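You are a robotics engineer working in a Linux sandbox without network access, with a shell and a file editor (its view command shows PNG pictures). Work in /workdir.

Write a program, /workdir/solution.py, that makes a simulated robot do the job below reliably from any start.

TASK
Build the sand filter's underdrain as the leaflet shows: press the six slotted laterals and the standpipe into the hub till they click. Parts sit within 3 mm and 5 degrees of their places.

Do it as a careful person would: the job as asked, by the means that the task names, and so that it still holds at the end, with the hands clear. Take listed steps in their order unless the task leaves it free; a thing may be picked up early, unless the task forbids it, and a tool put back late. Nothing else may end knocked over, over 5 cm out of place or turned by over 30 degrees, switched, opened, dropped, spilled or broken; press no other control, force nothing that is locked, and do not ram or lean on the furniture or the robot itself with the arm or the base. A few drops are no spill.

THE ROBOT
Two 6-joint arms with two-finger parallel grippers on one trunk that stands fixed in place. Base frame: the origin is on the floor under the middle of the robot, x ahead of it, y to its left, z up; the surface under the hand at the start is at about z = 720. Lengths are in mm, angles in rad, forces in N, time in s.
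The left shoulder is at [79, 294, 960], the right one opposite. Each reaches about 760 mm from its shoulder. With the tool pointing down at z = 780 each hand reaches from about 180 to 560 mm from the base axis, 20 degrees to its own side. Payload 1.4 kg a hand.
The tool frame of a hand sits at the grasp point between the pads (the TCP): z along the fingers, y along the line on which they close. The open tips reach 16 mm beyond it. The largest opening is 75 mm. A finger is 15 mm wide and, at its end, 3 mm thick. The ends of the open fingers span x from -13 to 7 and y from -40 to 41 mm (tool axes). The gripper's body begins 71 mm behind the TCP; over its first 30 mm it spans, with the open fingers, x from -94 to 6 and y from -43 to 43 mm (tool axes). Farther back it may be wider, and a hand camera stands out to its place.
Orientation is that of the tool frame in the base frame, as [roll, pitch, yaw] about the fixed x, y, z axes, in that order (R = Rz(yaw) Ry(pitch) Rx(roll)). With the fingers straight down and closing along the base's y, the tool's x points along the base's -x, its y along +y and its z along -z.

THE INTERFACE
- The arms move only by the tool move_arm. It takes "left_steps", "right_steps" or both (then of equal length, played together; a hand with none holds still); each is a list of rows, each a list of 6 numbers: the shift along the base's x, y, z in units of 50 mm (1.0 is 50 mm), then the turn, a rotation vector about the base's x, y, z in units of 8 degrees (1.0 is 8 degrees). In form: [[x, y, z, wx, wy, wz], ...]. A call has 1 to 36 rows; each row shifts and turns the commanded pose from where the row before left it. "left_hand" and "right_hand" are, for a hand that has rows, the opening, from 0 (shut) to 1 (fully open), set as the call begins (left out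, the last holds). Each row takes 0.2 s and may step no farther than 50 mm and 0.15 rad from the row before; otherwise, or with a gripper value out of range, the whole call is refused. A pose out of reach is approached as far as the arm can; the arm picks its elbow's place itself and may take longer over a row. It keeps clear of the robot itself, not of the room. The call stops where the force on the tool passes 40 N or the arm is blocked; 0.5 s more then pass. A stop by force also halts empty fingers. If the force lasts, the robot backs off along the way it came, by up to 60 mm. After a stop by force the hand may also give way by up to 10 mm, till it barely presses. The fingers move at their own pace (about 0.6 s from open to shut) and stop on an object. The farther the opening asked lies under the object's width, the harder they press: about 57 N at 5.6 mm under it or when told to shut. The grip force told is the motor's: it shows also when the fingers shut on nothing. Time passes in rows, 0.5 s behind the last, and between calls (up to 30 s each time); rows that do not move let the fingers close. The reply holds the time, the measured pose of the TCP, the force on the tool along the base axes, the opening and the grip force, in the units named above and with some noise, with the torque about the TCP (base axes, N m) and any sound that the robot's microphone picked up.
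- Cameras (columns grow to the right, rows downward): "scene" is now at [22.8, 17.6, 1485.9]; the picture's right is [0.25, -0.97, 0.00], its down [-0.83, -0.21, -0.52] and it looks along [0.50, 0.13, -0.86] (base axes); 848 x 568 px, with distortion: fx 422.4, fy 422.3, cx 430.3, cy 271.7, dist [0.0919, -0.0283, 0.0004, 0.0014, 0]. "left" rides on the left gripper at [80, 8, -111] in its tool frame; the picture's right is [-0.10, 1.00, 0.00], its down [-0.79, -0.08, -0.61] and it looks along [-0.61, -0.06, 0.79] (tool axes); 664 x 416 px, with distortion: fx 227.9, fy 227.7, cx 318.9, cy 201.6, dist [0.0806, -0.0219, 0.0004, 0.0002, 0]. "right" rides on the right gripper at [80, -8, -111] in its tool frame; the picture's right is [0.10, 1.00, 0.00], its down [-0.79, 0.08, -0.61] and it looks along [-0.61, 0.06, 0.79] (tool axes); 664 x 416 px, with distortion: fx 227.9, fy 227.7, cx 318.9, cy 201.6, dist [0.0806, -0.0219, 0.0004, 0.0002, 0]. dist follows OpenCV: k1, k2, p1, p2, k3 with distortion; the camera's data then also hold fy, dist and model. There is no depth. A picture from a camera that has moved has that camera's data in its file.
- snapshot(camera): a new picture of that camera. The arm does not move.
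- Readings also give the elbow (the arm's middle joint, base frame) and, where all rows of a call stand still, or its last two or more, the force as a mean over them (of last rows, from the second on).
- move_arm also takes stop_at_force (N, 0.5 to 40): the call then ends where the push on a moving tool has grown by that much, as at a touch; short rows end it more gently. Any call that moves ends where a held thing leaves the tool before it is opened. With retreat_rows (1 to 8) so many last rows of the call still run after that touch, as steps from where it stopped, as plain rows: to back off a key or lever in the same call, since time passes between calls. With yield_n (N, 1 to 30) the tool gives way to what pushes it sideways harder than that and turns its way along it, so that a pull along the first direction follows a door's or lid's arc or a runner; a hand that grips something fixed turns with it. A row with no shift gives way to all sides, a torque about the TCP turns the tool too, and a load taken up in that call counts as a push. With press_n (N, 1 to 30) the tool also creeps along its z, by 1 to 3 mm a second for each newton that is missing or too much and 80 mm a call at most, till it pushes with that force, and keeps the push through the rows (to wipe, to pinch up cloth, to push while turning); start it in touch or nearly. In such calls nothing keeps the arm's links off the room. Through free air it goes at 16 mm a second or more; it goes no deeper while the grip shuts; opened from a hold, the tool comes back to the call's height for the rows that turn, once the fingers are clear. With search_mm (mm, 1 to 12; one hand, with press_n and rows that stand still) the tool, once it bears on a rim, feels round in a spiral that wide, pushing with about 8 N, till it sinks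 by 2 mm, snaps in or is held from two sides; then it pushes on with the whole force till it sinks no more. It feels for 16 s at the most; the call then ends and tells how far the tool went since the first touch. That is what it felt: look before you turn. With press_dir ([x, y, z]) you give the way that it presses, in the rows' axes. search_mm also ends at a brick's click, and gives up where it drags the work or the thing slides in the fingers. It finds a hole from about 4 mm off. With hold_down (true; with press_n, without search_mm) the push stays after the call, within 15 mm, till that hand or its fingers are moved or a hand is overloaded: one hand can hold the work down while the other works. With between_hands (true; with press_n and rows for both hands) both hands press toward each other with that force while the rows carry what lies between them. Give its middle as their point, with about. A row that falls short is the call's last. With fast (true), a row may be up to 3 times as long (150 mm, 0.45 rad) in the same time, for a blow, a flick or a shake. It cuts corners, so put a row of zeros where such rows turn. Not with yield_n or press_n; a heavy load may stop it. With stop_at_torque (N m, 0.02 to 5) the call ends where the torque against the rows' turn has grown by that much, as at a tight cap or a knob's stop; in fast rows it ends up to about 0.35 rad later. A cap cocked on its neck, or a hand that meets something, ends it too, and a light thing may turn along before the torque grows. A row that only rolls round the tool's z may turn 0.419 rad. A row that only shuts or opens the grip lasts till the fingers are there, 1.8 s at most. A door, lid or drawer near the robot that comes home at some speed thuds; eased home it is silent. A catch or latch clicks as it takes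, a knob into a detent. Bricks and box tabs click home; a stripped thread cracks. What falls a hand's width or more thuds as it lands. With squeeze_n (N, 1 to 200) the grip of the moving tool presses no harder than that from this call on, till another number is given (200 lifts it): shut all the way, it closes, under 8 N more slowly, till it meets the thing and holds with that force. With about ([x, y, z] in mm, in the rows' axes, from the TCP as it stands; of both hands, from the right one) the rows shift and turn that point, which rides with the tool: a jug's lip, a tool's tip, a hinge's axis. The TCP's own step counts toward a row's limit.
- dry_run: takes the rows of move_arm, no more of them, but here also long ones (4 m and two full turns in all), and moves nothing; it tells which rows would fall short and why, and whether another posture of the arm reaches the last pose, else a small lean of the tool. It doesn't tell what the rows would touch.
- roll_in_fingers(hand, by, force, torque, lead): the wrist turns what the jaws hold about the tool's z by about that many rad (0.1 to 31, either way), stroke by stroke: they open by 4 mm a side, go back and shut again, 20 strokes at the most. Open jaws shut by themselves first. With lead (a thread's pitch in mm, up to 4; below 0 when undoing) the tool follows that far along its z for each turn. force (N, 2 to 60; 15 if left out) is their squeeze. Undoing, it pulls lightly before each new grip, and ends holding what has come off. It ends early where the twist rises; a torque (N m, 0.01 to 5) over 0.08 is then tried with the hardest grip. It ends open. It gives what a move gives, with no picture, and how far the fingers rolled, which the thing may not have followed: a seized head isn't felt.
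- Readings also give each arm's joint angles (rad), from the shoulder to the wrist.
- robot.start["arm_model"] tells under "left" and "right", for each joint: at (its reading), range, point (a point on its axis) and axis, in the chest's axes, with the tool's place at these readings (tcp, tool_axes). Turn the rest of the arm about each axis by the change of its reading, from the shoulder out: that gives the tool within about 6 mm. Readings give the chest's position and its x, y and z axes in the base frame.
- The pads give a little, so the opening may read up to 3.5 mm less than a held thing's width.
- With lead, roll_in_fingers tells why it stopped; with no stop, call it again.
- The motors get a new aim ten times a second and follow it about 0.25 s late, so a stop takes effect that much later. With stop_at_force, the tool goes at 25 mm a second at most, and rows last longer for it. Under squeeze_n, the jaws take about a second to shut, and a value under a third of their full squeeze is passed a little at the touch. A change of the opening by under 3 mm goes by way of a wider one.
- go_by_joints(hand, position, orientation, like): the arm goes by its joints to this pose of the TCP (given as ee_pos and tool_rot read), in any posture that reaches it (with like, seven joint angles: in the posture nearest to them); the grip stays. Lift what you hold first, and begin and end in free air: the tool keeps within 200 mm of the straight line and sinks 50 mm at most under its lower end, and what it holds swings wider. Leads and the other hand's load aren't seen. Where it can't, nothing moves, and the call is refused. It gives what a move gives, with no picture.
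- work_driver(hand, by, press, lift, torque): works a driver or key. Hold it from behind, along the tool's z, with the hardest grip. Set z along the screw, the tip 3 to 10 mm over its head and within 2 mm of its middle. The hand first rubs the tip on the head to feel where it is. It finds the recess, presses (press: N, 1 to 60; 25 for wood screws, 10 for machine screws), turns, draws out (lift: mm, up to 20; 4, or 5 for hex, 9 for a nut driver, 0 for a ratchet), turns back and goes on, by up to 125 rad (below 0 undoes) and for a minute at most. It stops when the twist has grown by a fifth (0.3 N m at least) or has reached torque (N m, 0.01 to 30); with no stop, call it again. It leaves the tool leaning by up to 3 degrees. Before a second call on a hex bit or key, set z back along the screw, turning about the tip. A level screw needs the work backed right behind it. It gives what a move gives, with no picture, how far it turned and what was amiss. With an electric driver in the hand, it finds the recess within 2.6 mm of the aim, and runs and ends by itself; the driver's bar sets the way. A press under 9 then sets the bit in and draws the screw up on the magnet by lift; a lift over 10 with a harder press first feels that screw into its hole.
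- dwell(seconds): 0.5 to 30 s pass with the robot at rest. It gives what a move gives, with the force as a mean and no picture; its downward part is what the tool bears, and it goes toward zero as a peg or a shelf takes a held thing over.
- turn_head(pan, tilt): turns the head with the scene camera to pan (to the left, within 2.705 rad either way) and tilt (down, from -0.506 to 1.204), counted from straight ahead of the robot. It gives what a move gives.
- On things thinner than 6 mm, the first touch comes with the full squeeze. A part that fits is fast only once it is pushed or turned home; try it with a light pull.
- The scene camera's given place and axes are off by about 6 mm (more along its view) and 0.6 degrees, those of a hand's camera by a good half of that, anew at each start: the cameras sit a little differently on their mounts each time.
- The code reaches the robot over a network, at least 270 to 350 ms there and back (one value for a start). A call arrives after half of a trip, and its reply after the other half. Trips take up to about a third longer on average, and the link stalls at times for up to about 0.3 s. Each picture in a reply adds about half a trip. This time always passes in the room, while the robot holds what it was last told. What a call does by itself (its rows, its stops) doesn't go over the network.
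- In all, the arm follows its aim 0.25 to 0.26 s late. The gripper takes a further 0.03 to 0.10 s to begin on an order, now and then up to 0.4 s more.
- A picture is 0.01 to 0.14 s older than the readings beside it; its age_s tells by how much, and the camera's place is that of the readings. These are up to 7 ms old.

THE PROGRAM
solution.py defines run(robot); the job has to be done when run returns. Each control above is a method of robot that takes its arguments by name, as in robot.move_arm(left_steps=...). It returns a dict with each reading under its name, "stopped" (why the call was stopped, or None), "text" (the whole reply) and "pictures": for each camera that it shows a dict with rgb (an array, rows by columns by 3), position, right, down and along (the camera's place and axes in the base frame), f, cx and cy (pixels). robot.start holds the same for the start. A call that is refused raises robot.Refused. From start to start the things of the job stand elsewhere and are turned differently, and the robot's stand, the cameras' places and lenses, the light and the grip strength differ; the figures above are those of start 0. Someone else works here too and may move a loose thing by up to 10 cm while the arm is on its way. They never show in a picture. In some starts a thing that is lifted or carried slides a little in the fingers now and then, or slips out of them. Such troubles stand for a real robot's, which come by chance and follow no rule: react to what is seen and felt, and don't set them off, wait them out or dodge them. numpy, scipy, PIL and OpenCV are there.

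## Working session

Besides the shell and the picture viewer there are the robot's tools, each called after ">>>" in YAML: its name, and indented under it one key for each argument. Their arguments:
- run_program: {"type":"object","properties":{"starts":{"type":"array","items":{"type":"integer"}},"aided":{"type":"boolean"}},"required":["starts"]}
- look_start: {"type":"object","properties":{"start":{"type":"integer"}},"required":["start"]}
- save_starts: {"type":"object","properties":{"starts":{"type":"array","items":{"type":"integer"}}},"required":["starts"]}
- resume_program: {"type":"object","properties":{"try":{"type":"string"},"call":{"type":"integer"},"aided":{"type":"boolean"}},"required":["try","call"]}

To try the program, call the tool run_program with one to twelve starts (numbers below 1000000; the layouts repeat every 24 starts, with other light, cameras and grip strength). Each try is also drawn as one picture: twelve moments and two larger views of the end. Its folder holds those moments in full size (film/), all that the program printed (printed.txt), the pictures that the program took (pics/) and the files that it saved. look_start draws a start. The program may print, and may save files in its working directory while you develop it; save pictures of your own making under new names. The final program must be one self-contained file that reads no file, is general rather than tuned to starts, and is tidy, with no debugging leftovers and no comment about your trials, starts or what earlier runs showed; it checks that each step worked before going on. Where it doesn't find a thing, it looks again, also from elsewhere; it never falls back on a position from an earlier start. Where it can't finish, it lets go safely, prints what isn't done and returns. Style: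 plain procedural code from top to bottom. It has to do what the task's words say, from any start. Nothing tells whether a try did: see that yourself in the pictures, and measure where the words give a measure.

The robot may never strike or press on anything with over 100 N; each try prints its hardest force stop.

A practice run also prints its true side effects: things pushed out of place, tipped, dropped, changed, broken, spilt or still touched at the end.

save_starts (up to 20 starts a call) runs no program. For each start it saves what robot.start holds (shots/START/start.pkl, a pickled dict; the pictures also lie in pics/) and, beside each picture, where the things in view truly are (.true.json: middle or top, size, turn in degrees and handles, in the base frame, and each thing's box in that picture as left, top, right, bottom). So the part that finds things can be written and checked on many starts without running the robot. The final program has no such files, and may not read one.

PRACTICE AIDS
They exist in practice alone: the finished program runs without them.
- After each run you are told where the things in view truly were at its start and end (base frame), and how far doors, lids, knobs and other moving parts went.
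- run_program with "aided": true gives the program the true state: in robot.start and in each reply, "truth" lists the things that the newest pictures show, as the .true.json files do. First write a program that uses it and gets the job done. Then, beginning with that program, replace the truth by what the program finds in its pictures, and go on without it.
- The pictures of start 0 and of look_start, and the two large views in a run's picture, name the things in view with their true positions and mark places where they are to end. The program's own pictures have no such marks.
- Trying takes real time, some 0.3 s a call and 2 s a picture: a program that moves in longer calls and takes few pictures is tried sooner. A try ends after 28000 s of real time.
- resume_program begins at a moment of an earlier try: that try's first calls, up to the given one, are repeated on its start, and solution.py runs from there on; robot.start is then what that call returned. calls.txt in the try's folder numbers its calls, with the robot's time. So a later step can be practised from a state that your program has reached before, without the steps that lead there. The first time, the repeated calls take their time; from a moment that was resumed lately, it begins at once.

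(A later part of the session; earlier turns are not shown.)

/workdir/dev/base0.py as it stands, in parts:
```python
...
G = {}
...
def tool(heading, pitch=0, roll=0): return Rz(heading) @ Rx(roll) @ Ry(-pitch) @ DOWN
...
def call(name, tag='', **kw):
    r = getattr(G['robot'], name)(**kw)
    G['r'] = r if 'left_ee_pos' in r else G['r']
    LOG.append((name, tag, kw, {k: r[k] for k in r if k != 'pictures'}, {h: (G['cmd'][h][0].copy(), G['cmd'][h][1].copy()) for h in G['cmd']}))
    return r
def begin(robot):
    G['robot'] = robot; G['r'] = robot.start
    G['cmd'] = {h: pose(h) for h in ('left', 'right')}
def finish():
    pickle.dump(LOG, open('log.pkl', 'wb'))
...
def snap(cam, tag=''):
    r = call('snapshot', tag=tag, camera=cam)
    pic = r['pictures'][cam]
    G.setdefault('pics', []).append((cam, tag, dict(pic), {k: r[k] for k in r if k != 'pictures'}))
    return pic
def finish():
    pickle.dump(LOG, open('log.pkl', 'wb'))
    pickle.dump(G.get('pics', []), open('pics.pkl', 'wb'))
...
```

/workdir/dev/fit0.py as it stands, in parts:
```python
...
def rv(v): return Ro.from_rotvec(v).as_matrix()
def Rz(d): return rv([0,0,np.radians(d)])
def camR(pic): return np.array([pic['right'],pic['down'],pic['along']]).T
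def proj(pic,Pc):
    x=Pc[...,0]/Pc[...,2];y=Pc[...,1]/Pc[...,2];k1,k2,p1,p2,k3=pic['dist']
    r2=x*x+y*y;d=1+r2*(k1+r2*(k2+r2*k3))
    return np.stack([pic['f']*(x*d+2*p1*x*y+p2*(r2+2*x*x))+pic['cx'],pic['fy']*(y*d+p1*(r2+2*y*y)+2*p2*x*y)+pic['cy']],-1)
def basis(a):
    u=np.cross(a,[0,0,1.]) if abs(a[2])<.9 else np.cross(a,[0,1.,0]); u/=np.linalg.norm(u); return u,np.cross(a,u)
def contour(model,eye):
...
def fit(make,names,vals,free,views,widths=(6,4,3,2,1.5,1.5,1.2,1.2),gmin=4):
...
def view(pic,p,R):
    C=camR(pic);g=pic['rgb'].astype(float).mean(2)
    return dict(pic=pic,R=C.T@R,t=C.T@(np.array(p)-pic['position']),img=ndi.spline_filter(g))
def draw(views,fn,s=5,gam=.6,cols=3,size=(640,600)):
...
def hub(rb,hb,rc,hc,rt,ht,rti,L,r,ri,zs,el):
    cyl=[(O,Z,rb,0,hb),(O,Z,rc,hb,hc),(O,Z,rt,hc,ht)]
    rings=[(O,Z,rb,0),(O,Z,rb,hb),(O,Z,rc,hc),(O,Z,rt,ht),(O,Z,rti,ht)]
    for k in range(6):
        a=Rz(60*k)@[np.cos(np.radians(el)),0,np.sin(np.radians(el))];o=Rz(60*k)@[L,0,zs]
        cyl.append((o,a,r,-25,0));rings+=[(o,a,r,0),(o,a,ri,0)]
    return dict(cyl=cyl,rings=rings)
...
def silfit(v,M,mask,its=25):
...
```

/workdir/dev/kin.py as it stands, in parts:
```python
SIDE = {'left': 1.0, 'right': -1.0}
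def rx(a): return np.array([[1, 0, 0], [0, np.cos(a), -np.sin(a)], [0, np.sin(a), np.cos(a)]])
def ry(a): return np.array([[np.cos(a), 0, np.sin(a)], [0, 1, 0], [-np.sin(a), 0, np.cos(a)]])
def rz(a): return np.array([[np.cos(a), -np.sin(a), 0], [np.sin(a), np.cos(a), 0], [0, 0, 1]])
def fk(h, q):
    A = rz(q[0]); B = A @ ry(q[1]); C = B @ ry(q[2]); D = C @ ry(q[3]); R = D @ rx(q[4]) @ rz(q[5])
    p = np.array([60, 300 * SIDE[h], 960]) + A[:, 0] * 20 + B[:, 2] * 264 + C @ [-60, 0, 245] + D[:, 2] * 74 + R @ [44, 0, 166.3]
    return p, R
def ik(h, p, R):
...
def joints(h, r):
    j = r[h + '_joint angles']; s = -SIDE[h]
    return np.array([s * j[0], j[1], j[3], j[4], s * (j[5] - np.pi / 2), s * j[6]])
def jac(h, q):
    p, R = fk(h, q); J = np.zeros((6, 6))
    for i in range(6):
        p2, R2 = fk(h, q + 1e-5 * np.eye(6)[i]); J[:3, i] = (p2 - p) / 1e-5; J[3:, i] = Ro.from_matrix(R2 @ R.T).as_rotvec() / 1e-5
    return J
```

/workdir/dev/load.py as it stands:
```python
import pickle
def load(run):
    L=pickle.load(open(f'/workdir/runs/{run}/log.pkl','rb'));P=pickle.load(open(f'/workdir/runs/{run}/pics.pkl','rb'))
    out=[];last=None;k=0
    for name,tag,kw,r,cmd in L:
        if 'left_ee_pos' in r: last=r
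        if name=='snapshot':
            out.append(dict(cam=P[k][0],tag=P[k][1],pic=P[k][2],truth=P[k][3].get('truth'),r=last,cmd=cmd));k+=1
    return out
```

```bash
cd /workdir/dev; cat > cal1.py <<'E'
from fit0 import *
from load import *
import sys,io,contextlib
names='rb hb rc hc rt ht rti L r ri zs el'.split();vals=np.array([43.6,3,28.4,37,22.5,58,16.3,48.7,13.2,10.2,23.5,0])
def sil(v,M):
    eye=-v['R'].T@v['t'];P,T,K=contour(M,eye);uv=proj(v['pic'],P@v['R'].T+v['t']);m=np.zeros((416,664),'uint8')
    for o,a,r,s0,s1 in M['cyl']:
        u,w=basis(a);th=np.arange(24)*np.pi/12;ring=o+r*(np.cos(th)[:,None]*u+np.sin(th)[:,None]*w)
        Q=np.vstack([ring+a*s0,ring+a*s1]);cv2.fillConvexPoly(m,cv2.convexHull(proj(v['pic'],Q@v['R'].T+v['t']).astype('int32')),1)
    return m
out={}
for run in ('006_start22','006_start7','006_start8'):
    A=load(run);V=[]
    for a in A:
        if a['tag']!='hub':continue
        t=[t for t in A[0]['truth'] if t['name']=='filter hub'][0]
        t2=[t for t in a['truth'] if t['name']=='filter hub']
        if t2:t=t2[0]
        c=np.array([*t['centre'][:2],720.]);v=view(a['pic'],c,Rz(t['yaw']));v.update(a=a,c=c,yaw=t['yaw'])
        f=cv2.GaussianBlur(a['pic']['rgb'].astype('float32'),(0,0),.8);ch=(f[...,0]-f[...,2])/(f.sum(2)+20)
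        M=hub(*vals);s=sil(v,M)
        ys,xs=np.nonzero(s);box=(slice(max(0,ys.min()-40),ys.max()+30),slice(max(0,xs.min()-50),xs.max()+50))
        wood=np.percentile(ch[box],70);br=np.median(f.mean(2)[box]);m=(ch<wood*.5)&(f.mean(2)<br*1.0)
        k=s.astype('float32')-(cv2.dilate(s,np.ones((13,13)))-s)
        sc=cv2.matchTemplate(np.pad(m.astype('float32')-.5,50),k,cv2.TM_CCORR);dy,dx=np.array(np.unravel_index(sc.argmax(),sc.shape))-50
        uv=proj(v['pic'],v['t']+v['R']@[0,0,25]);r0=np.array([(uv[0]-319)/228,(uv[1]-202)/228,1]);r1=r0+[dx/228,dy/228,0]
        D=rv(np.cross(r0,r1)/np.linalg.norm(r0)/np.linalg.norm(r1));v['R']=D@v['R'];v['t']=D@v['t']
        e=silfit(v,M,m)
        with contextlib.redirect_stdout(io.StringIO()) as o: fit(hub,names,vals,[],[v],widths=(2.5,2,1.5,1.2,1.2))
        C=camR(v['pic']);eye=c+Rz(t['yaw'])@(-v['R'].T@v['t']);Ct=Rz(t['yaw'])@v['R'].T
        print(run,a['cam'],dx,dy,round(e,2),o.getvalue()[7:12],eye-v['pic']['position'],np.degrees(Ro.from_matrix(Ct@C.T).as_rotvec()))
        V.append(v)
    out[run]=V
    draw(V[::2][:12],f'/tmp/{run}.png',s=3,cols=4,size=(400,330))
pickle.dump(out,open('/tmp/cal1.pkl','wb'))
E
time python3 cal1.py
```

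```text
006_start22 left 2 -3 0.55 0.102 [-5.61 -1.89 -3.58] [-2.71  0.24  2.52]
006_start22 left 7 3 0.64 0.135 [-7.91 -3.34 -4.03] [-1.34  0.25  4.07]
006_start22 left 8 -1 0.69 0.129 [-8.86 -5.    3.15] [-0.39  1.79  3.45]
006_start22 left 0 -4 0.48 0.125 [ 2.67 -5.89 -3.48] [-0.82 -0.4   4.49]
006_start22 left 3 -4 0.82 0.124 [ 7.59 -0.72 -1.08] [-2.25 -1.68  3.51]
006_start22 left 1 0 0.62 0.145 [-1.53 -7.43 -3.12] [-1.98 -0.29  3.82]
006_start22 left 6 -1 0.78 0.148 [-1.92 -6.09 -2.  ] [-2.65 -0.34  2.84]
006_start22 left 3 -2 0.57 0.107 [ 4.2  -5.62 -1.4 ] [-1.43 -0.53  3.89]
006_start22 left 9 -1 0.72 0.127 [-13.94  -2.15   0.2 ] [-0.39  1.67  3.66]
006_start22 left 1 -1 0.78 0.143 [ 5.79 -2.3  -5.71] [-2.44 -2.25  3.17]
006_start22 left 6 2 0.43 0.098 [-10.73  -4.77  -6.39] [-0.13 -1.17  4.54]
006_start22 left 3 -3 0.61 0.138 [ 3.21 -6.26 -0.07] [-0.46  0.44  3.82]
006_start22 left 2 -5 0.58 0.166 [ 2.55 -2.36  0.84] [-2.95 -0.72  2.44]
006_start22 left 1 0 0.51 0.136 [-1.74 -6.63 -8.39] [-3.23 -1.95  3.56]
006_start22 right 23 -10 0.54 0.219 [10.81 -8.49 -7.11] [-5.52 -1.79  0.86]
006_start22 right 15 15 0.47 0.215 [ 6.13  5.78 -0.31] [-4.78 -0.24  0.93]
006_start22 right 27 9 0.57 0.159 [ 9.63 -0.98 -5.24] [-4.98 -0.58  0.42]
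006_start22 right 19 16 0.74 0.171 [ 7.03  3.6  -2.89] [-4.56  0.02 -0.77]
006_start22 right 28 -2 0.49 0.153 [10.25 -3.53 -3.93] [-5.28 -1.33  1.06]
006_start22 right -3 16 0.82 0.209 [  7.59  -9.04 -14.68] [0.81 2.88 0.5 ]
006_start22 right 22 17 0.64 0.254 [ 11.13  -7.29 -12.7 ] [-0.73 -0.63  0.41]
006_start22 right 25 14 0.7 0.198 [10.42 -0.07 -0.1 ] [-4.91 -1.35 -0.96]
006_start22 right 27 0 0.77 0.188 [12.8  -5.04 -1.83] [-5.44 -2.79 -0.14]
006_start22 right 24 -6 0.54 0.136 [ 8.4  -4.86 -5.6 ] [-5.3  -1.58  1.46]
006_start22 right 26 13 0.65 0.196 [ 9.07 -1.47 -7.35] [-4.18 -1.21 -1.49]
006_start22 right 26 12 0.56 0.155 [ 9.83  1.16 -1.39] [-5.12 -1.43  0.51]
006_start22 right 29 0 0.75 0.181 [13.1  -6.86 -6.82] [-4.98 -1.14 -1.19]
006_start22 right 22 16 0.52 0.159 [8.77 2.98 1.33] [-5.2  -1.47  0.12]
006_start7 left -9 5 0.46 0.163 [ 6.29 12.96 -6.25] [ 1.5  -2.51 -3.62]
006_start7 left -11 5 0.73 0.113 [12.5   6.91  4.71] [ 2.4   0.3  -4.97]
006_start7 left -13 0 0.55 0.111 [10.85  7.63  5.42] [ 1.22  2.   -5.28]
006_start7 left -6 2 0.64 0.121 [10.61  4.63  2.65] [ 1.72 -1.28 -4.55]
006_start7 left -12 1 0.52 0.117 [-0.06 16.25  0.19] [ 0.9  -0.24 -5.23]
006_start7 left -20 -2 0.86 0.090 [-3.06 12.43  2.18] [ 3.91  1.79 -4.09]
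006_start7 left -15 7 0.63 0.106 [ 5.18 13.13  0.95] [ 4.66 -0.1  -4.47]
006_start7 left -15 3 0.87 0.115 [ 3.95 11.08  4.18] [ 4.86  0.43 -4.54]
006_start7 left -14 1 0.62 0.099 [1.38 9.93 4.14] [ 3.53  1.91 -4.83]
006_start7 left -2 0 0.67 0.104 [10.32  2.77 -0.12] [ 0.18 -2.24 -4.75]
006_start7 left -23 -1 1.02 0.130 [ 3.62 12.31  7.79] [ 4.59  3.42 -3.67]
006_start7 left -8 2 0.4 0.106 [13.4   0.26  3.78] [ 1.62  1.38 -5.2 ]
006_start7 left -13 3 0.55 0.112 [-2.94 13.53 -3.47] [ 1.53 -1.03 -5.41]
006_start7 left -21 3 0.53 0.129 [ 0.56 14.46 -4.27] [ 5.78  0.18 -3.68]
006_start7 right 6 18 0.78 0.149 [ 2.6  -4.6  -9.93] [-0.25  2.18 -0.43]
006_start7 right 7 5 0.68 0.178 [  4.18   0.74 -12.88] [ 0.06 -1.6  -3.23]
006_start7 right 6 12 0.72 0.144 [-4.47  3.94 -7.44] [-1.    0.28 -3.6 ]
006_start7 right 2 15 1.12 0.138 [-4.47 -6.36 -9.66] [ 0.6   0.51 -1.44]
006_start7 right 4 20 0.84 0.142 [ 5.71 -5.65 -3.33] [-1.1   3.42  0.74]
006_start7 right 7 16 0.51 0.188 [ -1.6   -2.26 -10.22] [ 0.74  0.24 -3.26]
006_start7 right 9 11 0.73 0.160 [  0.17  -3.51 -13.95] [ 1.1  -2.24 -2.48]
006_start7 right 6 16 0.7 0.185 [ -2.93  -0.57 -12.22] [ 1.   -0.11 -2.06]
006_start7 right 11 4 0.83 0.173 [  6.78  -8.93 -10.42] [ 2.48 -0.41  0.16]
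006_start7 right 6 19 0.63 0.187 [-4.5  -2.61 -8.33] [-1.06 -0.44 -4.02]
006_start7 right 2 27 0.58 0.176 [-2.33 -3.79 -9.68] [-0.86  0.41 -3.62]
006_start7 right 10 12 1.05 0.168 [  0.27  -7.41 -12.32] [ 1.26 -1.88 -1.69]
006_start7 right -3 15 1.09 0.152 [-6.02 -2.45 -4.59] [-2.56  1.25 -2.98]
006_start7 right 1 23 0.55 0.136 [-2.09 -4.26 -9.08] [-0.56 -0.65 -3.55]
006_start8 left 7 -2 0.58 0.133 [-8.58 -0.01 -4.69] [ 0.03 -3.4  -1.06]
006_start8 left 5 2 0.54 0.161 [-5.59  3.76 -2.26] [-0.9  -1.15 -1.13]
006_start8 left 6 -1 0.66 0.170 [-6.58  0.95 -2.74] [-0.6  -2.82 -1.14]
006_start8 left 9 4 0.44 0.137 [-6.62 -1.16 -1.94] [-1.32 -1.58 -0.79]
006_start8 left 7 6 0.69 0.113 [-1.11 -7.22 -2.55] [-0.18 -0.88  0.08]
006_start8 left 7 3 0.66 0.138 [-7.98  0.02 -5.81] [-0.91 -2.05 -1.01]
006_start8 left 10 0 0.79 0.152 [-6.76 -1.44 -2.53] [-0.7  -1.58 -1.54]
006_start8 left 12 7 0.59 0.177 [-5.63 -5.32 -0.91] [-0.85 -1.27 -1.04]
006_start8 left 2 -3 0.57 0.163 [-5.52  0.92 -2.74] [-0.59 -2.85 -0.77]
006_start8 left 8 7 0.86 0.157 [-1.46 -7.02 -5.86] [-0.14 -0.45  0.67]
006_start8 left 10 6 0.43 0.110 [-6.62 -3.05  0.16] [-0.95 -1.84 -1.04]
006_start8 left 8 2 0.72 0.165 [-5.69 -4.1  -2.44] [ 0.49 -1.8  -1.39]
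006_start8 left 7 4 0.51 0.167 [-6.4  -2.64 -5.98] [-0.1  -1.26 -0.8 ]
006_start8 left 2 0 0.64 0.126 [-5.56  2.87 -4.18] [-1.39 -2.58 -0.83]
006_start8 right 0 -2 0.51 0.126 [ 1.73  2.57 -6.7 ] [ 2.05 -1.14 -0.83]
006_start8 right 0 -5 0.91 0.099 [ 5.49  0.68 -3.44] [ 1.5  -1.17 -1.01]
006_start8 right -2 -4 0.63 0.125 [ 1.51 -0.86 -7.37] [ 2.78 -0.81  0.16]
006_start8 right -3 -3 0.46 0.125 [ 1.5  -0.48 -9.34] [ 2.62 -1.36  0.27]
006_start8 right -3 -2 0.7 0.151 [-1.    4.27 -5.27] [ 1.14 -1.52 -1.34]
006_start8 right -6 -5 0.73 0.103 [-9.5   0.83 -4.26] [ 0.9   0.69 -0.75]
006_start8 right 0 -1 0.87 0.101 [ -4.93  -3.91 -16.01] [ 4.36 -1.42 -0.93]
006_start8 right -4 0 0.91 0.125 [-1.89  1.55 -8.68] [ 2.17 -0.42 -0.29]
006_start8 right -7 -1 0.56 0.121 [-6.81  2.45 -8.78] [ 1.71 -0.57 -0.64]
006_start8 right 0 -5 0.64 0.117 [ 8.19 -2.67 -4.48] [ 1.19 -1.18 -0.52]
006_start8 right -3 -3 0.59 0.145 [-0.39  4.7  -6.46] [ 1.26 -1.58 -1.26]
006_start8 right -5 -1 0.74 0.129 [-3.13  3.41 -4.87] [ 1.81 -0.44 -0.6 ]
006_start8 right 1 -3 0.71 0.131 [ 0.33  0.55 -6.19] [ 2.37 -0.96 -0.71]
006_start8 right -4 3 0.85 0.095 [ -1.05  -7.59 -22.22] [ 6.17 -1.07  0.84]
real	0m38.881s
user	0m36.637s
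sys	0m0.927s
```

```bash
cd /workdir/dev; cat > cal2.py <<'E'
from fit0 import *
exec(open('kin.py').read())
CAM = {h: (np.array([80.3, 8 * SIDE[h], -110.4]), Ro.from_matrix(np.array([[-.0975 * SIDE[h], .9952, 0], [-.7872, -.0771 * SIDE[h], -.6118], [-.6089, -.0597 * SIDE[h], .791]]).T).as_matrix()) for h in SIDE}
out=pickle.load(open('/tmp/cal1.pkl','rb'))
th=np.arange(6)*np.pi/3
PT=np.vstack([np.c_[48*np.cos(th),48*np.sin(th),0*th+24],np.c_[22*np.cos(th),22*np.sin(th),0*th+58],np.c_[44*np.cos(th),44*np.sin(th),0*th+3]])
def grav(h,q):
    def U(q):
        A = rz(q[0]); B = A @ ry(q[1]); C = B @ ry(q[2]); D = C @ ry(q[3]); R = D @ rx(q[4]) @ rz(q[5])
        e=B[:,2]*264;w=e+C@[-60,0,245];w2=w+D[:,2]*74
        return 9.81e-3*(1.3*e[2]/2+1.0*(e+w)[2]/2+.45*(w+w2)[2]/2+.4*w2[2]+.8*(w2+R@[10,0,70])[2])
    return np.array([-(U(q+1e-4*e)-U(q))/1e-4 for e in np.eye(6)])
D=[]
for run,V in out.items():
    for h in SIDE:
        W=[v for v in V if v['a']['cam']==h]
        for v in W:
            v['q']=joints(h,v['a']['r']);v['g']=grav(h,v['q']);v['lead']=ik(h,*v['a']['cmd'][h])-v['q'];v['o']=proj(v['pic'],PT@v['R'].T+v['t'])
        D.append((run,h,W))
def res1(h,W,x,s):
    r=[]
    for v in W:
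        q=v['q']+x[:6]*1e-3+s[1:7]*v['g']*1e-3+s[7:13]*np.sign(v['lead'])*1e-3+s[13:19]*np.tanh(v['g']/.03)*1e-3
        p,R=fk(h,q);c,C=CAM[h];eye=p+R@(c+x[6:9]);Cw=R@C@rv(x[9:12]*1e-3)
        P=(PT*(1+s[0]*1e-2))@Rz(v['yaw']+x[15]).T+v['c']+x[12:15]
        r.append((proj(v['pic'],(P-eye)@Cw)-v['o']).ravel())
    return np.concatenate(r)
def solve(free,sub=D,show=True):
    def res(z):
        s=np.zeros(19);s[free]=z[:len(free)];X=z[len(free):].reshape(-1,16)
        return np.concatenate([np.r_[res1(h,W,x,s),x/np.r_[[30]*6,[3]*3,[7]*3,.4,.4,.3,.4]*1.5] for (run,h,W),x in zip(sub,X)]+[z[:len(free)]/100])
    z=np.zeros(len(free)+16*len(sub))
    for it in range(4):
        r=res(z);J=np.array([(res(z+1e-3*e)-r)/1e-3 for e in np.eye(len(z))]).T;z=z-np.linalg.lstsq(J,r,rcond=None)[0]
    s=np.zeros(19);s[free]=z[:len(free)];print('scale',s[0].round(2),'flex',s[1:7],'lead',s[7:13],'play',s[13:])
    for (run,h,W),x in zip(sub,z[len(free):].reshape(-1,16)):
        r=res1(h,W,x,s);print(' ',run,h,'rms',r.std().round(2),x[:6].round(0),x[6:9].round(1),x[9:12].round(0),x[12:].round(1))
if __name__=='__main__':
    solve([0]);solve([0,2,3,4,5,6]);solve([0,2,3,4,5,6,7,8,9,10,11,12,14,15,16,17,18])
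E
time python3 cal2.py
```

```text
scale 2.54 flex [0. 0. 0. 0. 0. 0.] lead [0. 0. 0. 0. 0. 0.] play [0. 0. 0. 0. 0. 0.]
  006_start22 left rms 1.23 [ 11. -14.  18.  -9.   8. -67.] [-1.4 -3.5 -1. ] [-9. 14.  9.] [ 1.1 -1.  -0.2  0.5]
  006_start22 right rms 1.97 [  6. -10.  17.  30.  73. -31.] [-2.2 -1.8  3.1] [-7.  7.  5.] [-5.1 -4.9  1.2  0.5]
  006_start7 left rms 1.52 [  2. -25.  27.   7.  -3.  81.] [-0.9 -1.6 -2.3] [-5.  4. 10.] [-3.4  1.8  0.4  0.7]
  006_start7 right rms 1.97 [ -6. -16.  25.  -5.  20.  46.] [5.1 0.  3.9] [ 5. -5. -1.] [ 0.3  0.5 -0.  -0.9]
  006_start8 left rms 1.35 [  7. -17.  14. -25.  26.  10.] [ 8.5 -5.3 -3.6] [-7. 11. 14.] [ 3.4 -0.8 -0.8  0.3]
  006_start8 right rms 2.04 [ -9. -25.  45. -24. -14.  -2.] [1.7 1.2 3.4] [-24.  14.   9.] [0.8 0.7 0.2 1.1]
scale 1.38 flex [  0.    -0.94   2.    -5.49 -44.05  97.44] lead [0. 0. 0. 0. 0. 0.] play [0. 0. 0. 0. 0. 0.]
  006_start22 left rms 1.25 [ 12.  15.  -5. -11.  11. -67.] [-2.4 -3.1 -2.9] [-8. 13.  8.] [ 1.9 -1.7 -0.2  0.5]
  006_start22 right rms 1.85 [  5.  18.  -7.  29.  72. -31.] [-3.3 -1.6  1.3] [-3.  8.  6.] [-4.1 -4.   1.   0.5]
  006_start7 left rms 1.42 [ 3.  3.  5.  5.  0. 82.] [-1.7 -1.4 -4.2] [-3.  4. 10.] [-2.4  1.3  0.3  0.7]
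  006_start7 right rms 1.98 [-7. 12.  2. -7. 19. 46.] [3.6 0.3 1.7] [ 8. -5. -1.] [ 0.9  1.1 -0.1 -1. ]
  006_start8 left rms 1.44 [  8.  13. -11. -25.  28.  11.] [ 7.2 -5.1 -5.7] [-4. 10. 13.] [ 4.4 -1.  -0.9  0.3]
  006_start8 right rms 2.02 [ -9.   3.  20. -26. -12.  -1.] [0.1 1.4 1.4] [-18.  13.   9.] [0.8 0.7 0.2 1.1]
scale 0.54 flex [  0.    -0.8    2.08  -4.85 -32.19 499.06] lead [-2.53 -0.63  0.12 -0.16  0.04 -0.54] play [  0.    16.41  -8.58   2.02  -0.04 -18.44]
  006_start22 left rms 0.92 [ 12.   2.  -3.  -9.   9. -61.] [-2.7 -2.2 -1.9] [-8.  6.  2.] [ 2.  -1.7 -0.2  0.1]
  006_start22 right rms 1.48 [  4.   9.  -7.  32.  71. -28.] [-3.7 -0.8  1.7] [-8.  5.  3.] [-3.9 -3.7  1.   0.3]
  006_start7 left rms 0.98 [ 5. -8.  3. 11. -0. 89.] [-1.6 -1.  -2.6] [-6. -2.  5.] [-2.2  1.3  0.4  0.2]
  006_start7 right rms 1.53 [-8.  2.  4. -8. 16. 43.] [ 2.9 -0.   1.6] [ 5. -3.  0.] [ 1.   1.2 -0.1 -0.8]
  006_start8 left rms 1.11 [  8.   1.  -7. -26.  27.  19.] [ 6.1 -4.1 -5.2] [-4.  2.  7.] [ 4.6 -1.  -0.8 -0.3]
  006_start8 right rms 1.59 [-10.  -4.   9. -17. -17.  -4.] [-0.2  3.   2. ] [-20.   8.   4.] [0.9 0.8 0.2 1.1]
real	0m16.411s
user	0m16.167s
sys	0m0.289s
```

```bash
cd /workdir/dev; cat > cal3.py <<'E'
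from cal2 import *
# per-view joint errors with shared mount
for run,h,W in D:
    n=len(W)
    def res(z):
        x=z[:16];s=np.zeros(19);s[0]=2.0;r=[]
        for i,v in enumerate(W):
            y=x.copy();y[:6]+=z[16+6*i:22+6*i];r.append(res1(h,[v],y,s)/.15/2)
        return np.concatenate(r+[x/np.r_[[30]*6,[3]*3,[7]*3,.3,.3,.2,.3],z[16:]/5])
    z=np.zeros(16+6*n)
    for it in range(3):
        r=res(z);J=np.array([(res(z+1e-3*e)-r)/1e-3 for e in np.eye(len(z))]).T;z=z-np.linalg.lstsq(J,r,rcond=None)[0]
    print(run,h,z[:16].round(1))
    if run!='006_start7':
      for i,v in enumerate(W): print('  ',z[16+6*i:22+6*i].round(0),'q',v['q'].round(1),'lead',np.sign(v['lead']).astype(int),'g',v['g'][1:].round(2))
E
time python3 cal3.py
```

```text
006_start22 left [  2.1 -15.1  32.3 -26.5 -11.9 -68.2  -3.   -1.2  -2.3  -2.5   1.8  -2.4   0.   -0.    0.1   0.2]
   [  7.  -4.  14. -25.  10.  13.] q [-0.5  0.2  2.4 -0.3  0.4 -0.1] lead [-1  1 -1 -1  1 -1] g [ 6.31  4.72  1.06 -0.14  0.02]
   [ 1.  2. -6.  5. -1. -1.] q [-0.9  0.6  1.8  0.4 -0.1  0.4] lead [-1  1 -1  1 -1  1] g [ 9.75  5.2   0.6   0.1  -0.02]
   [-1. -4. -6.  8.  0. -3.] q [-0.5  0.5  1.9  0.2  0.5  0.4] lead [ 1  1  1 -1  1  1] g [ 8.97  5.08  0.72 -0.19  0.01]
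   [ 5. -3.  0.  6.  5. -5.] q [-0.7  0.7  1.3  0.9 -0.1 -0.6] lead [-1  1 -1  1 -1 -1] g [10.84  5.47  0.26  0.03  0.  ]
   [ 6. -2.  3. -1.  7.  3.] q [-0.8  0.7  1.6  0.7 -0.6 -1.2] lead [-1  1  1  1 -1 -1] g [10.49  5.06  0.24  0.25 -0.  ]
   [-3.  4. -4.  5. -7. -0.] q [-0.9  0.3  2.1  0.2 -0.4 -0.3] lead [-1 -1  1 -1  1  1] g [ 7.78  5.29  0.82  0.14 -0.01]
   [-3.  3. -1. -4.  2.  7.] q [-0.8  0.5  2.1 -0.  -0.4 -0.3] lead [ 1  1 -1 -1 -1  1] g [ 8.68  4.92  0.89  0.14 -0.01]
   [-0. -1. -6. 11.  7. -1.] q [-0.8  0.6  1.6  0.7 -0.3 -0.9] lead [ 1  1 -1  1  1 -1] g [10.02  5.38  0.38  0.13 -0.  ]
   [-5. -8. -2.  2. -3. -9.] q [-0.5  0.3  2.2  0.2  0.5  0.9] lead [ 1  1 -1  1  1  1] g [ 7.49  5.04  0.74 -0.19 -0.01]
   [ 5.  0.  7.  0. -0. -5.] q [-1.   0.8  1.4  0.9 -0.8 -1. ] lead [-1  1 -1  1 -1 -1] g [11.26  5.04  0.1   0.35 -0.02]
   [-3.  2.  4. -0. -4. -7.] q [-0.9  1.   0.9  1.2 -0.1  0.4] lead [ 1  1 -1  1  1  1] g [12.44  5.32  0.02  0.09 -0.01]
   [-0.  2. -7. 11.  2.  3.] q [-0.6  0.6  1.7  0.5  0.  -0.7] lead [ 1 -1  1 -1  1 -1] g [ 9.83  5.29  0.48 -0.07  0.02]
   [ -0.   5.  -1. -12.  -1.  13.] q [-0.8  0.3  2.4 -0.3 -0.4 -0.8] lead [-1 -1  1 -1 -1 -1] g [6.88 4.48 1.06 0.13 0.02]
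   [ -7.   4.   4.  -9. -17. -10.] q [-1.1  0.4  2.   0.2 -0.7 -0.5] lead [-1  1 -1  1 -1  1] g [ 8.36  4.92  0.66  0.28 -0.02]
006_start22 right [ -4.6  68.8 -57.3  58.7  53.4 -23.9  -6.   -0.3  -7.  -30.8  -6.   -5.7  -0.4  -0.4   0.1  -0.3]
   [-3. -9.  4. -5.  1.  4.] q [0.9 0.7 1.4 0.9 0.5 1. ] lead [ 1  1 -1  1  1  1] g [11.05  5.34  0.23 -0.22  0.01]
   [21. -3. -7. 15. 20.  7.] q [ 0.6  0.9  1.2  0.9 -0.5 -0.4] lead [-1  1 -1  1 -1 -1] g [11.92  5.42  0.22  0.21 -0.02]
   [ 8.  1. -3.  6.  4.  3.] q [ 0.7  0.7  1.5  0.5 -0.   0.3] lead [ 1 -1  1 -1  1  1] g [10.8   5.44  0.53  0.04 -0.01]
   [ 21.   9. -11.  10.  16.   5.] q [ 0.6  0.5  2.   0.  -0.4 -0.2] lead [-1 -1  1 -1 -1 -1] g [ 9.02  5.05  0.89  0.16 -0.02]
   [ 0. -7. -6. 14.  3.  7.] q [0.8 1.  1.  1.1 0.3 0.5] lead [ 1  1 -1  1  1  1] g [12.44  5.46  0.17 -0.11  0.01]
   [-22.   3.   6.   2. -43. -25.] q [ 0.5  1.   0.9  1.3 -0.7 -1.3] lead [-1  1 -1  1 -1 -1] g [12.4   5.14 -0.16  0.3  -0.02]
   [-11.   8.  23. -42. -38. -18.] q [ 0.6  0.4  2.1 -0.1 -0.4 -0.2] lead [ 1 -1  1 -1  1  1] g [ 8.29  4.94  0.98  0.15 -0.01]
   [-4.  6. -1.  6.  7.  2.] q [ 0.9  0.3  2.1  0.   0.2 -0. ] lead [ 1  1 -1  1  1  1] g [ 8.1   5.23  0.93 -0.09  0.01]
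   [-11.  -6.   4.  -1.   9.   2.] q [1.1 0.6 1.7 0.4 0.7 0.5] lead [ 1  1 -1  1  1  1] g [ 9.99  5.15  0.52 -0.3   0.03]
   [  4. -11.  -7.   5.  -0.   7.] q [0.9 1.  0.8 1.3 0.4 0.8] lead [-1  1 -1  1 -1  1] g [12.56  5.35  0.03 -0.16  0.02]
   [  4.  14.   5. -21.  -3.   2.] q [ 0.8  0.3  2.3 -0.3  0.2  0.3] lead [-1 -1  1 -1 -1 -1] g [ 7.07  4.83  1.13 -0.04 -0.01]
   [ 1. -4. -0. 10. 13.  4.] q [ 0.8  0.7  1.3  0.9  0.1 -0. ] lead [ 1  1 -1  1 -1 -1] g [11.26  5.56  0.33 -0.05  0.01]
   [-11.   5.  -3. -11. -11.  -3.] q [ 0.9  0.4  2.2 -0.3  0.5  0.8] lead [ 1  1  1 -1  1  1] g [ 7.9   4.6   1.02 -0.16 -0.02]
   [ 2. -3. -8. 15. 24.  3.] q [ 0.8  0.7  1.5  0.6 -0.  -0.3] lead [ 1  1 -1  1 -1 -1] g [10.98  5.47  0.46 -0.02  0.01]
006_start7 left [  3.8  17.7 -10.6  17.5  -0.1 104.4  -2.2   1.6  -6.7 -16.4  -9.7  -1.8  -0.6   0.5   0.1  -0.8]
006_start7 right [  0.3  12.8  25.3 -31.9  40.4  57.    1.   -2.5  -5.7  -0.    4.4   9.4  -0.    0.2   0.   -1.4]
006_start8 left [  3.8 -17.9  33.6 -43.4  21.4  26.    7.4  -2.5  -7.   -8.3  -1.3   3.3   0.    0.1   0.1  -0.9]
   [ 5. -3.  1. -6.  7.  5.] q [-0.   0.3  2.3 -0.3  0.3 -0.1] lead [-1  1  1 -1  1 -1] g [ 7.59  4.89  1.07 -0.13  0.02]
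   [ 0.  2. -7.  8. -3.  0.] q [-0.4  0.7  1.5  0.5 -0.1  0.4] lead [-1  1 -1  1 -1  1] g [11.03  5.47  0.61  0.1  -0.02]
   [-4. -1. -1.  4.  1.  2.] q [-0.1  0.6  1.7  0.3  0.5  0.4] lead [ 1  1  1 -1  1 -1] g [10.29  5.33  0.73 -0.19  0.01]
   [ 5. -2.  6.  2.  5. -2.] q [-0.2  0.9  1.   1.1 -0.1 -0.6] lead [-1  1 -1  1 -1 -1] g [12.24  5.59  0.27  0.03  0.  ]
   [  1.   3.  -1.   1. -11. -10.] q [-0.3  0.9  1.3  0.8 -0.6 -1.2] lead [-1  1  1  1 -1 -1] g [11.82  5.32  0.25  0.25 -0.  ]
   [ 4. -5.  8. -9.  4.  0.] q [-0.4  0.4  1.9  0.2 -0.3 -0.3] lead [-1 -1  1 -1  1  1] g [ 9.13  5.45  0.82  0.14 -0.01]
   [ 0.  2. -4. -3. 10.  4.] q [-0.3  0.6  1.8  0.  -0.4 -0.3] lead [ 1  1 -1 -1 -1  1] g [ 9.96  5.22  0.9   0.14 -0.01]
   [-1. -1.  1. -0.  3. -0.] q [-0.3  0.7  1.3  0.8 -0.3 -0.8] lead [ 1  1 -1  1  1 -1] g [11.38  5.57  0.4   0.13 -0.  ]
   [-6. -4. -2.  1. -4. -4.] q [-0.1  0.4  2.   0.2  0.5  0.9] lead [ 1  1 -1  1  1  1] g [ 8.84  5.24  0.77 -0.18 -0.01]
   [  1.   6.  -2.   9. -10. -17.] q [-0.5  1.   1.   1.  -0.8 -0.9] lead [-1  1 -1  1 -1 -1] g [12.55  5.33  0.13  0.35 -0.02]
   [ 2.  4. -2.  0.  8.  4.] q [-0.1  0.7  1.4  0.7  0.  -0.7] lead [ 1 -1  1 -1  1  1] g [11.17  5.51  0.48 -0.07  0.02]
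   [ 1.  3. -6. -9.  1. 14.] q [-0.3  0.4  2.2 -0.3 -0.4 -0.8] lead [-1 -1  1 -1 -1  1] g [8.19 4.74 1.07 0.13 0.02]
   [-3.  1.  2. -4. -8.  2.] q [-0.5  0.5  1.8  0.2 -0.7 -0.4] lead [-1  1 -1  1 -1  1] g [ 9.63  5.21  0.71  0.27 -0.02]
   [-5. -5.  8.  4. -1.  3.] q [-0.1  0.8  1.2  0.9  0.5  1. ] lead [ 1  1 -1  1  1  1] g [11.61  5.44  0.25 -0.22  0.01]
006_start8 right [-14.7 -11.1  57.6 -64.3 -31.4   1.1   0.4   5.2  -3.  -26.1  -0.8  -5.1   0.4   0.3   0.    0.8]
   [-2.  3. -8.  4.  2.  2.] q [0.8 1.  1.  0.3 0.2 0.3] lead [ 1  1 -1  1  1 -1] g [13.72  6.33  1.14 -0.04 -0.01]
   [-5. -9.  5.  6.  0.  1.] q [0.9 1.2 0.7 0.4 0.5 0.7] lead [ 1  1 -1  1  1  1] g [14.38  6.35  1.06 -0.14 -0.02]
   [ -3.  15. -15.  -1. -18.  -3.] q [ 0.7  1.   1.1  0.1 -0.3  0.3] lead [-1  1 -1  1 -1 -1] g [13.53  6.17  1.13  0.11 -0.03]
   [ -3.   7.  -2.  -9. -14.  -7.] q [0.8 0.9 1.2 0.1 0.1 0.4] lead [ 1 -1  1  1  1  1] g [12.94  6.16  1.14 -0.   -0.02]
   [ 6. -5.  4.  7. 13.  1.] q [0.7 1.1 0.7 0.5 0.  0.6] lead [-1  1 -1  1 -1  1] g [14.12  6.33  1.02  0.03 -0.03]
   [ 18.  -0. -16.  14.  35.  22.] q [ 0.6  1.1  0.9  0.5 -0.7 -1.2] lead [-1  1 -1  1 -1 -1] g [13.65  6.08  0.87  0.25  0.03]
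   [ -7.  -3.  20. -17. -18.  -0.] q [ 0.7  1.2  0.7  0.5 -0.5 -0.2] lead [1 1 1 1 1 1] g [14.27  6.32  1.01  0.17 -0.02]
   [ 2. -6.  1. 12.  9. -0.] q [ 0.9  1.2  0.6  0.5  0.  -0.3] lead [-1  1 -1  1  1 -1] g [14.44  6.38  1.06 -0.03  0.02]
   [ 9.  4. -9.  8. 21.  3.] q [ 0.8  1.   1.1  0.3 -0.1 -0.6] lead [-1 -1  1 -1 -1 -1] g [13.4   6.24  1.08  0.02  0.02]
   [ -9.  -3.   5.  -3.  -6. -13.] q [0.9 1.1 0.9 0.5 0.5 1.1] lead [ 1  1 -1  1  1  1] g [13.65  6.2   0.95 -0.16 -0.03]
   [ 7. -5.  5.  6. 12.  0.] q [0.8 1.2 0.6 0.6 0.1 0.6] lead [-1  1 -1  1 -1 -1] g [14.2   6.31  0.99  0.   -0.02]
   [  5.   3. -12.  13.   7.   3.] q [ 0.7  1.2  0.8  0.4 -0.3  0. ] lead [-1  1 -1 -1 -1 -1] g [14.27  6.39  1.1   0.1  -0.01]
   [-2.  3. -7.  3. -1.  2.] q [ 0.7  1.2  0.8  0.3 -0.2  0.1] lead [ 1  1  1 -1  1  1] g [14.26  6.38  1.13  0.07 -0.02]
   [-16.  -3.  32. -46. -43. -10.] q [ 0.8  1.1  1.   0.3 -0.3 -0.6] lead [ 1 -1  1  1 -1 -1] g [13.79  6.21  1.07  0.1   0.02]
real	0m6.323s
user	0m7.173s
sys	0m0.215s
```

View /tmp/006_start22.png

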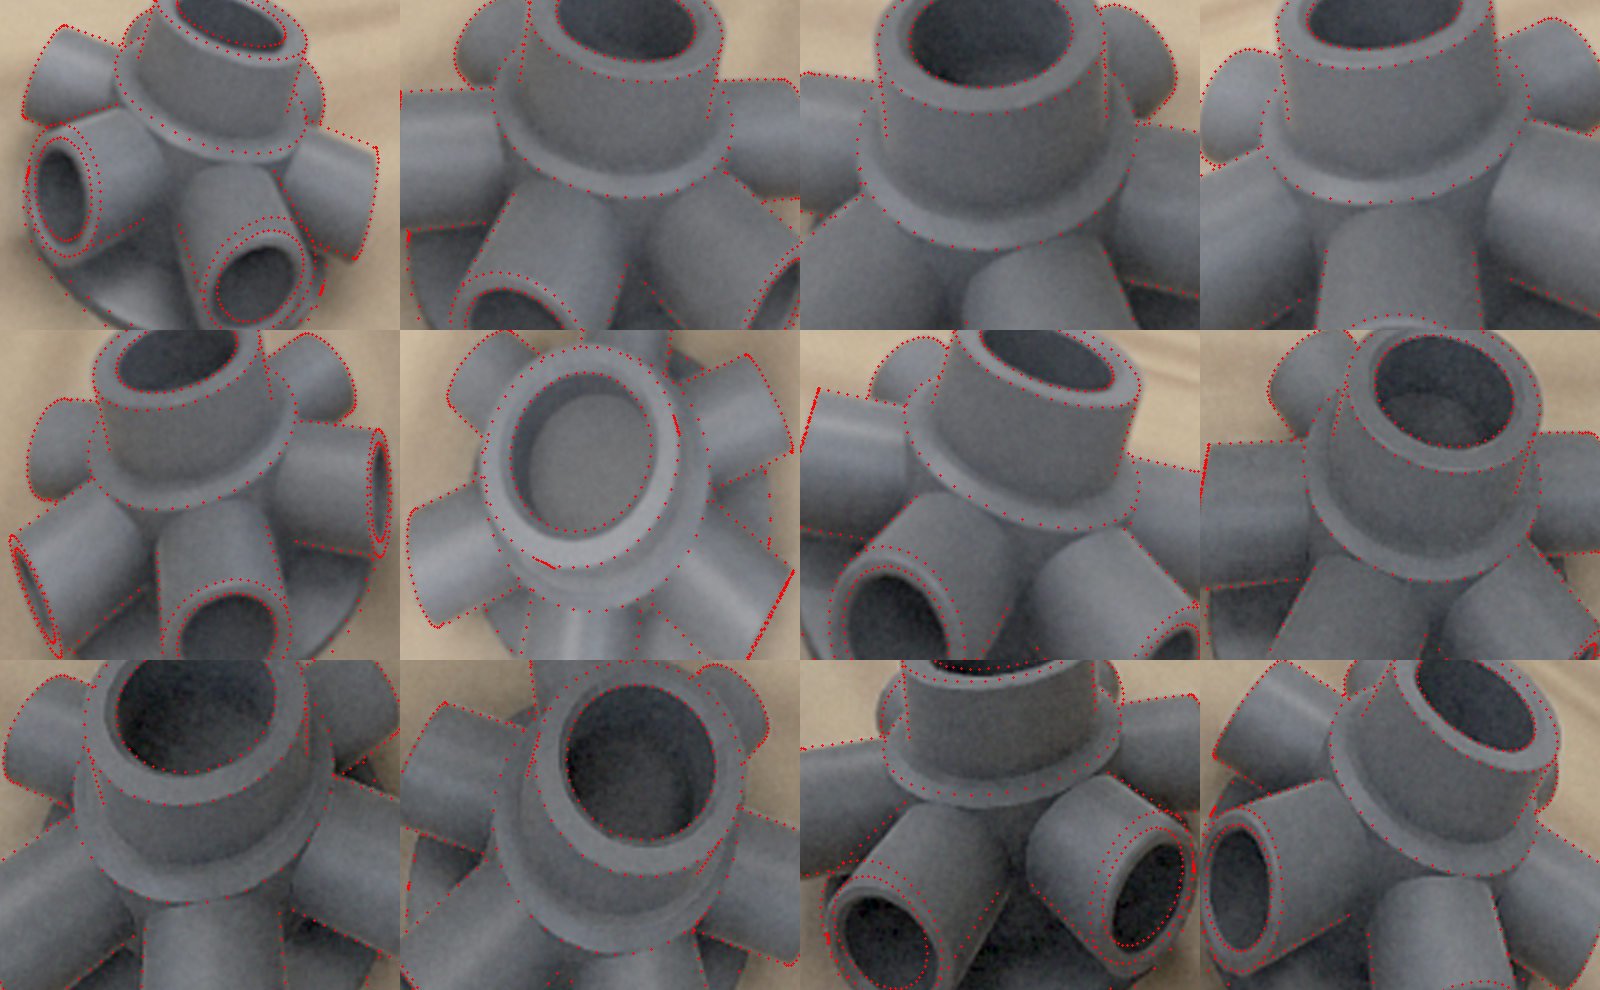

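```bash
cd /workdir/dev; cat > kp.py <<'E'
from fit0 import *
exec(open('kin.py').read())
for run in ('005_start22','006_start7','006_start8'):
  L=pickle.load(open(f'../runs/{run}/log.pkl','rb'))
  for h in SIDE:
    X=[];Y=[]
    for name,tag,kw,r,cmd in L:
        if name!='move_arm' or h+'_steps' not in kw: continue
        q=joints(h,r);lead=ik(h,*cmd[h])-q;J=jac(h,q)
        F=np.array(r[h+'_wrist_force']);T=np.array(r[h+'_wrist_torque'])
        X.append(lead);Y.append(-(J[:3].T@F/1000+J[3:].T@T))
    if len(X)<5: continue
    X=np.array(X);Y=np.array(Y);print(run,h,len(X))
    for i in range(6):
        a=np.polyfit(X[:,i],Y[:,i],1);print('   J',i+1,'kp',a.round(3),'res',(Y[:,i]-np.polyval(a,X[:,i])).std().round(3),'range',X[:,i].min().round(3),X[:,i].max().round(3))
E
python3 kp.py
```

```text
005_start22 left 26
   J 1 kp [39.67 -0.03] res 0.199 range -0.009 0.01
   J 2 kp [11.02 -0.29] res 0.676 range -0.03 0.021
   J 3 kp [68.08  0.28] res 0.548 range -0.025 0.019
   J 4 kp [ 5.11 -0.07] res 0.751 range -0.035 0.03
   J 5 kp [1.38 0.05] res 0.144 range -0.028 0.048
   J 6 kp [1.74 0.02] res 0.126 range -0.035 0.026
005_start22 right 58
   J 1 kp [10.71  0.06] res 0.255 range -0.012 0.011
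   J 2 kp [-10.39  -0.17] res 0.518 range -0.032 0.023
   J 3 kp [93.69  0.07] res 0.517 range -0.024 0.019
   J 4 kp [-14.85  -0.01] res 0.954 range -0.029 0.026
   J 5 kp [-0.01 -0.06] res 0.121 range -0.026 0.027
   J 6 kp [1.5 0. ] res 0.163 range -0.024 0.028
006_start7 left 23
   J 1 kp [20.54 -0.17] res 0.371 range -0.011 0.007
   J 2 kp [-9.37 -0.39] res 0.674 range -0.03 0.029
   J 3 kp [88.23  0.54] res 0.797 range -0.029 0.016
   J 4 kp [-55.49  -0.07] res 0.853 range -0.021 0.024
   J 5 kp [1.72 0.08] res 0.163 range -0.023 0.021
   J 6 kp [ 6.81 -0.01] res 0.115 range -0.026 0.022
006_start7 right 23
   J 1 kp [67.39  0.21] res 0.503 range -0.009 0.009
   J 2 kp [-19.73  -0.29] res 0.412 range -0.038 0.04
   J 3 kp [93.78  0.23] res 1.028 range -0.04 0.019
   J 4 kp [-67.06  -0.44] res 0.884 range -0.024 0.029
   J 5 kp [-6.07 -0.09] res 0.213 range -0.02 0.022
   J 6 kp [11.63  0.03] res 0.164 range -0.013 0.016
006_start8 left 23
   J 1 kp [59.51 -0.07] res 0.389 range -0.009 0.009
   J 2 kp [-22.64  -0.07] res 0.559 range -0.033 0.03
   J 3 kp [91.58 -0.  ] res 0.622 range -0.029 0.019
   J 4 kp [-37.99  -0.28] res 0.932 range -0.018 0.065
   J 5 kp [-3.15  0.04] res 0.129 range -0.022 0.022
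   J 6 kp [ 8.47 -0.02] res 0.128 range -0.018 0.022
006_start8 right 23
   J 1 kp [103.31  -0.07] res 0.5 range -0.007 0.008
   J 2 kp [-4.59 -0.25] res 0.925 range -0.041 0.062
   J 3 kp [53.04 -0.27] res 1.401 range -0.051 0.02
   J 4 kp [-13.37  -0.6 ] res 1.386 range -0.034 0.057
   J 5 kp [-5.88  0.01] res 0.266 range -0.023 0.022
   J 6 kp [6.56 0.03] res 0.175 range -0.02 0.022
```

```bash
cd /workdir/dev; cat > mot1.py <<'E'
UP = np.array([8, 20, 16, 18, 17, 14]) * 1e-3
DN = np.array([8, 28, 20, 18, 17, 14]) * 1e-3
LO = np.array([-2.5, -1.4, 0.5, -1.48, -1.48, -2.0]); HI = np.array([2.5, 2.0, 2.9, 1.48, 1.48, 2.0])
OFF = {h: np.zeros(6) for h in SIDE}
def qnow(h): return joints(h, G['r'])
def where(h): return fk(h, qnow(h) + OFF[h])
def qcmd(h): return ik(h, *G['cmd'][h])
def play(paths, grip={}, **kw):
    n = max(len(v) for v in paths.values()); rows = {h: [] for h in paths}
    for i in range(n):
        new = {h: fk(h, paths[h][min(i, len(paths[h]) - 1)]) for h in paths}
        d = {h: np.r_[new[h][0] - G['cmd'][h][0], Ro.from_matrix(new[h][1] @ G['cmd'][h][1].T).as_rotvec()] for h in paths}
        k = int(max(max(1, np.ceil(np.linalg.norm(v[:3]) / 48), np.ceil(np.linalg.norm(v[3:]) / .145)) for v in d.values()))
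        for h in paths:
            rows[h] += [(d[h] / k / np.repeat([50, np.radians(8)], 3)).tolist()] * k; G['cmd'][h] = new[h]
    for h in grip: kw[h + '_hand'] = grip[h]
    for i in range(0, len(rows[h]), 36):
        r = call('move_arm', **{h + '_steps': rows[h][i:i + 36] for h in rows}, **kw)
        odd = [k + ': ' + str(r[k]) for k in r if not k.startswith(('left_', 'right_', 'chest', 'head', 'text', 'truth', 'pictures', 'stopped')) and k != 't' and 'joints allow' not in k]
        if r['stopped'] or odd: print('!!', r['stopped'], odd)
    return r
def line(h, p, R, n):
    q = qnow(h); p0, R0 = where(h); lead = qcmd(h) - q
    w = Ro.from_matrix(R @ R0.T).as_rotvec(); qs = []
    for i in range(1, n + 1):
        q1 = ik(h, p0 + (p - p0) * i / n, rv(w * i / n) @ R0) - OFF[h]
        m = abs(q1 - q) > .002
        lead = np.where(m, np.where(q1 > q, UP, -DN), lead); q = np.where(m, q1, q)
        qs.append(q + lead)
    return qs
def move(goals, grip={}, step=30, still=1, **kw):
    n = 1
    for h, (p, R) in goals.items():
        p0, R0 = where(h); n = max(n, int(np.ceil(np.linalg.norm(p - p0) / step)), int(np.ceil(Ro.from_matrix(R @ R0.T).magnitude() / .1)))
    paths = {h: line(h, np.array(p, float), R, n) for h, (p, R) in goals.items()}
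    return play({h: v + v[-1:] * still for h, v in paths.items()}, grip, **kw)
def settle(goals, its=4, tol=.002):
    for it in range(its):
        paths = {}
        for h, (p, R) in goals.items():
            q = qnow(h); e = ik(h, p, R) - OFF[h] - q; lead = qcmd(h) - q
            band = np.where(e > 0, UP, -DN)
            lead = np.where(abs(e) < tol, lead, e + np.where(lead / band > .8, lead, band * .8))
            paths[h] = [q + lead] * 2
        play(paths)
        print('   settle', {h: ((qnow(h) + OFF[h] - ik(h, *goals[h])) * 1000).round(0).tolist() for h in goals}, {h: (where(h)[0] - goals[h][0]).round(1).tolist() for h in goals})
def grip(g, rows=4, **kw): return play({h: [qcmd(h)] * rows for h in g}, g, **kw)
def home(h, p, R):
    call('go_by_joints', hand=h, position=[float(x) for x in p], orientation=[float(x) for x in Ro.from_matrix(R).as_euler('xyz')])
    G['cmd'][h] = (np.array(p, float), R)
E
cat > e5.py <<'E'
def near(name, p):
    T = [t for t in G['r']['truth'] if t['name'] == name]
    return min(T, key=lambda t: np.linalg.norm(np.array(t['centre']) - p))
def show(h):
    r = G['r']; print('  ', h, 'p', where(h)[0].round(1), 'lead', ((qcmd(h) - qnow(h)) * 1000).round(0), 'F', r[h + '_wrist_force'], 'T', r[h + '_wrist_torque'], 'open', r[h + '_opening'], 't', r['t'])
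def run(robot):
    begin(robot)
    OFF['left'][:] = np.array([11, -14, 18, -9, 8, -67]) * 1e-3; OFF['right'][:] = np.array([6, -10, 17, 30, 73, -31]) * 1e-3
    call('turn_head', pan=0.0, tilt=1.1)
    move({h: (np.array([280, 400 * SIDE[h], 930.]), tool(0, 0)) for h in SIDE})
    snap('scene'); grip({'right': 0.0})
    move({'right': (np.array([430, -130, 760.]), tool(0, 0))})
    for z in (745, 738, 734, 730, 726, 720, 710, 700, 690):
        play({'right': [ik('right', np.array([430, -130, z]), tool(0, 0)) - OFF['right']] * 3}); print(z); show('right')
    move({'right': (np.array([400, -200, 850.]), tool(0, 0))}, {'right': 0.8})
    L = {'left': near('slotted lateral', [470, 239, 734]), 'right': near('slotted lateral', [372, -248, 734])}
    R = {h: tool(L[h]['yaw'] + 90, 25) for h in L}; P = {h: np.array(L[h]['centre']) + [0, 0, 4] for h in L}
    move({h: (P[h] + [0, 0, 70], R[h]) for h in L}, {h: .8 for h in L})
    move({h: (P[h] + [0, 0, 8], R[h]) for h in L}, step=20); settle({h: (P[h], R[h]) for h in L}, 3)
    for h in L: snap(h, 'pre')
    grip({h: 0.0 for h in L})
    for h in L: show(h)
    move({h: (P[h] + [0, 0, 40], R[h]) for h in L}, step=15)
    for h in L: snap(h, 'held'); show(h)
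    snap('scene'); grip({h: 0.0 for h in L}, 1)
    hub = near('filter hub', [393, 14, 749]); C = np.array([*hub['centre'][:2], 744.])
    head = {'left': hub['yaw'] - 120, 'right': hub['yaw'] + 60}
    U = {h: Rz(head[h])[:, 0] for h in L}
    move({h: (C - U[h] * 135 + [0, 0, 20], tool(head[h], 25)) for h in L})
    snap('scene')
    def servo(gap):
        goals = {}
        for h in L:
            p, Rt = where(h); t = near('slotted lateral', p); print('   ', t['centre'], t['yaw'], t['tilt'], t['foot_top_z'], 'want', (C - U[h] * (110 + gap)).round(1), head[h] - 90)
            dy = (head[h] - t['yaw'] - 90 + 90) % 180 - 90
            goals[h] = (C - U[h] * (110 + gap) + Rz(dy) @ (p - t['centre']), Rz(dy) @ Rt)
        return goals
    for gap in (15, 10, 4):
        grip({h: 0.0 for h in L}, 1); g = servo(gap); move(g); settle(g, 3)
        for h in L: snap(h, 'gap')
        snap('scene')
    grip({h: 0.0 for h in L}, 1); servo(4)
    finish()
E
cd ..; cat dev/base0.py dev/kin.py dev/mot1.py dev/e5.py > solution.py
```

```text
(no output)
```

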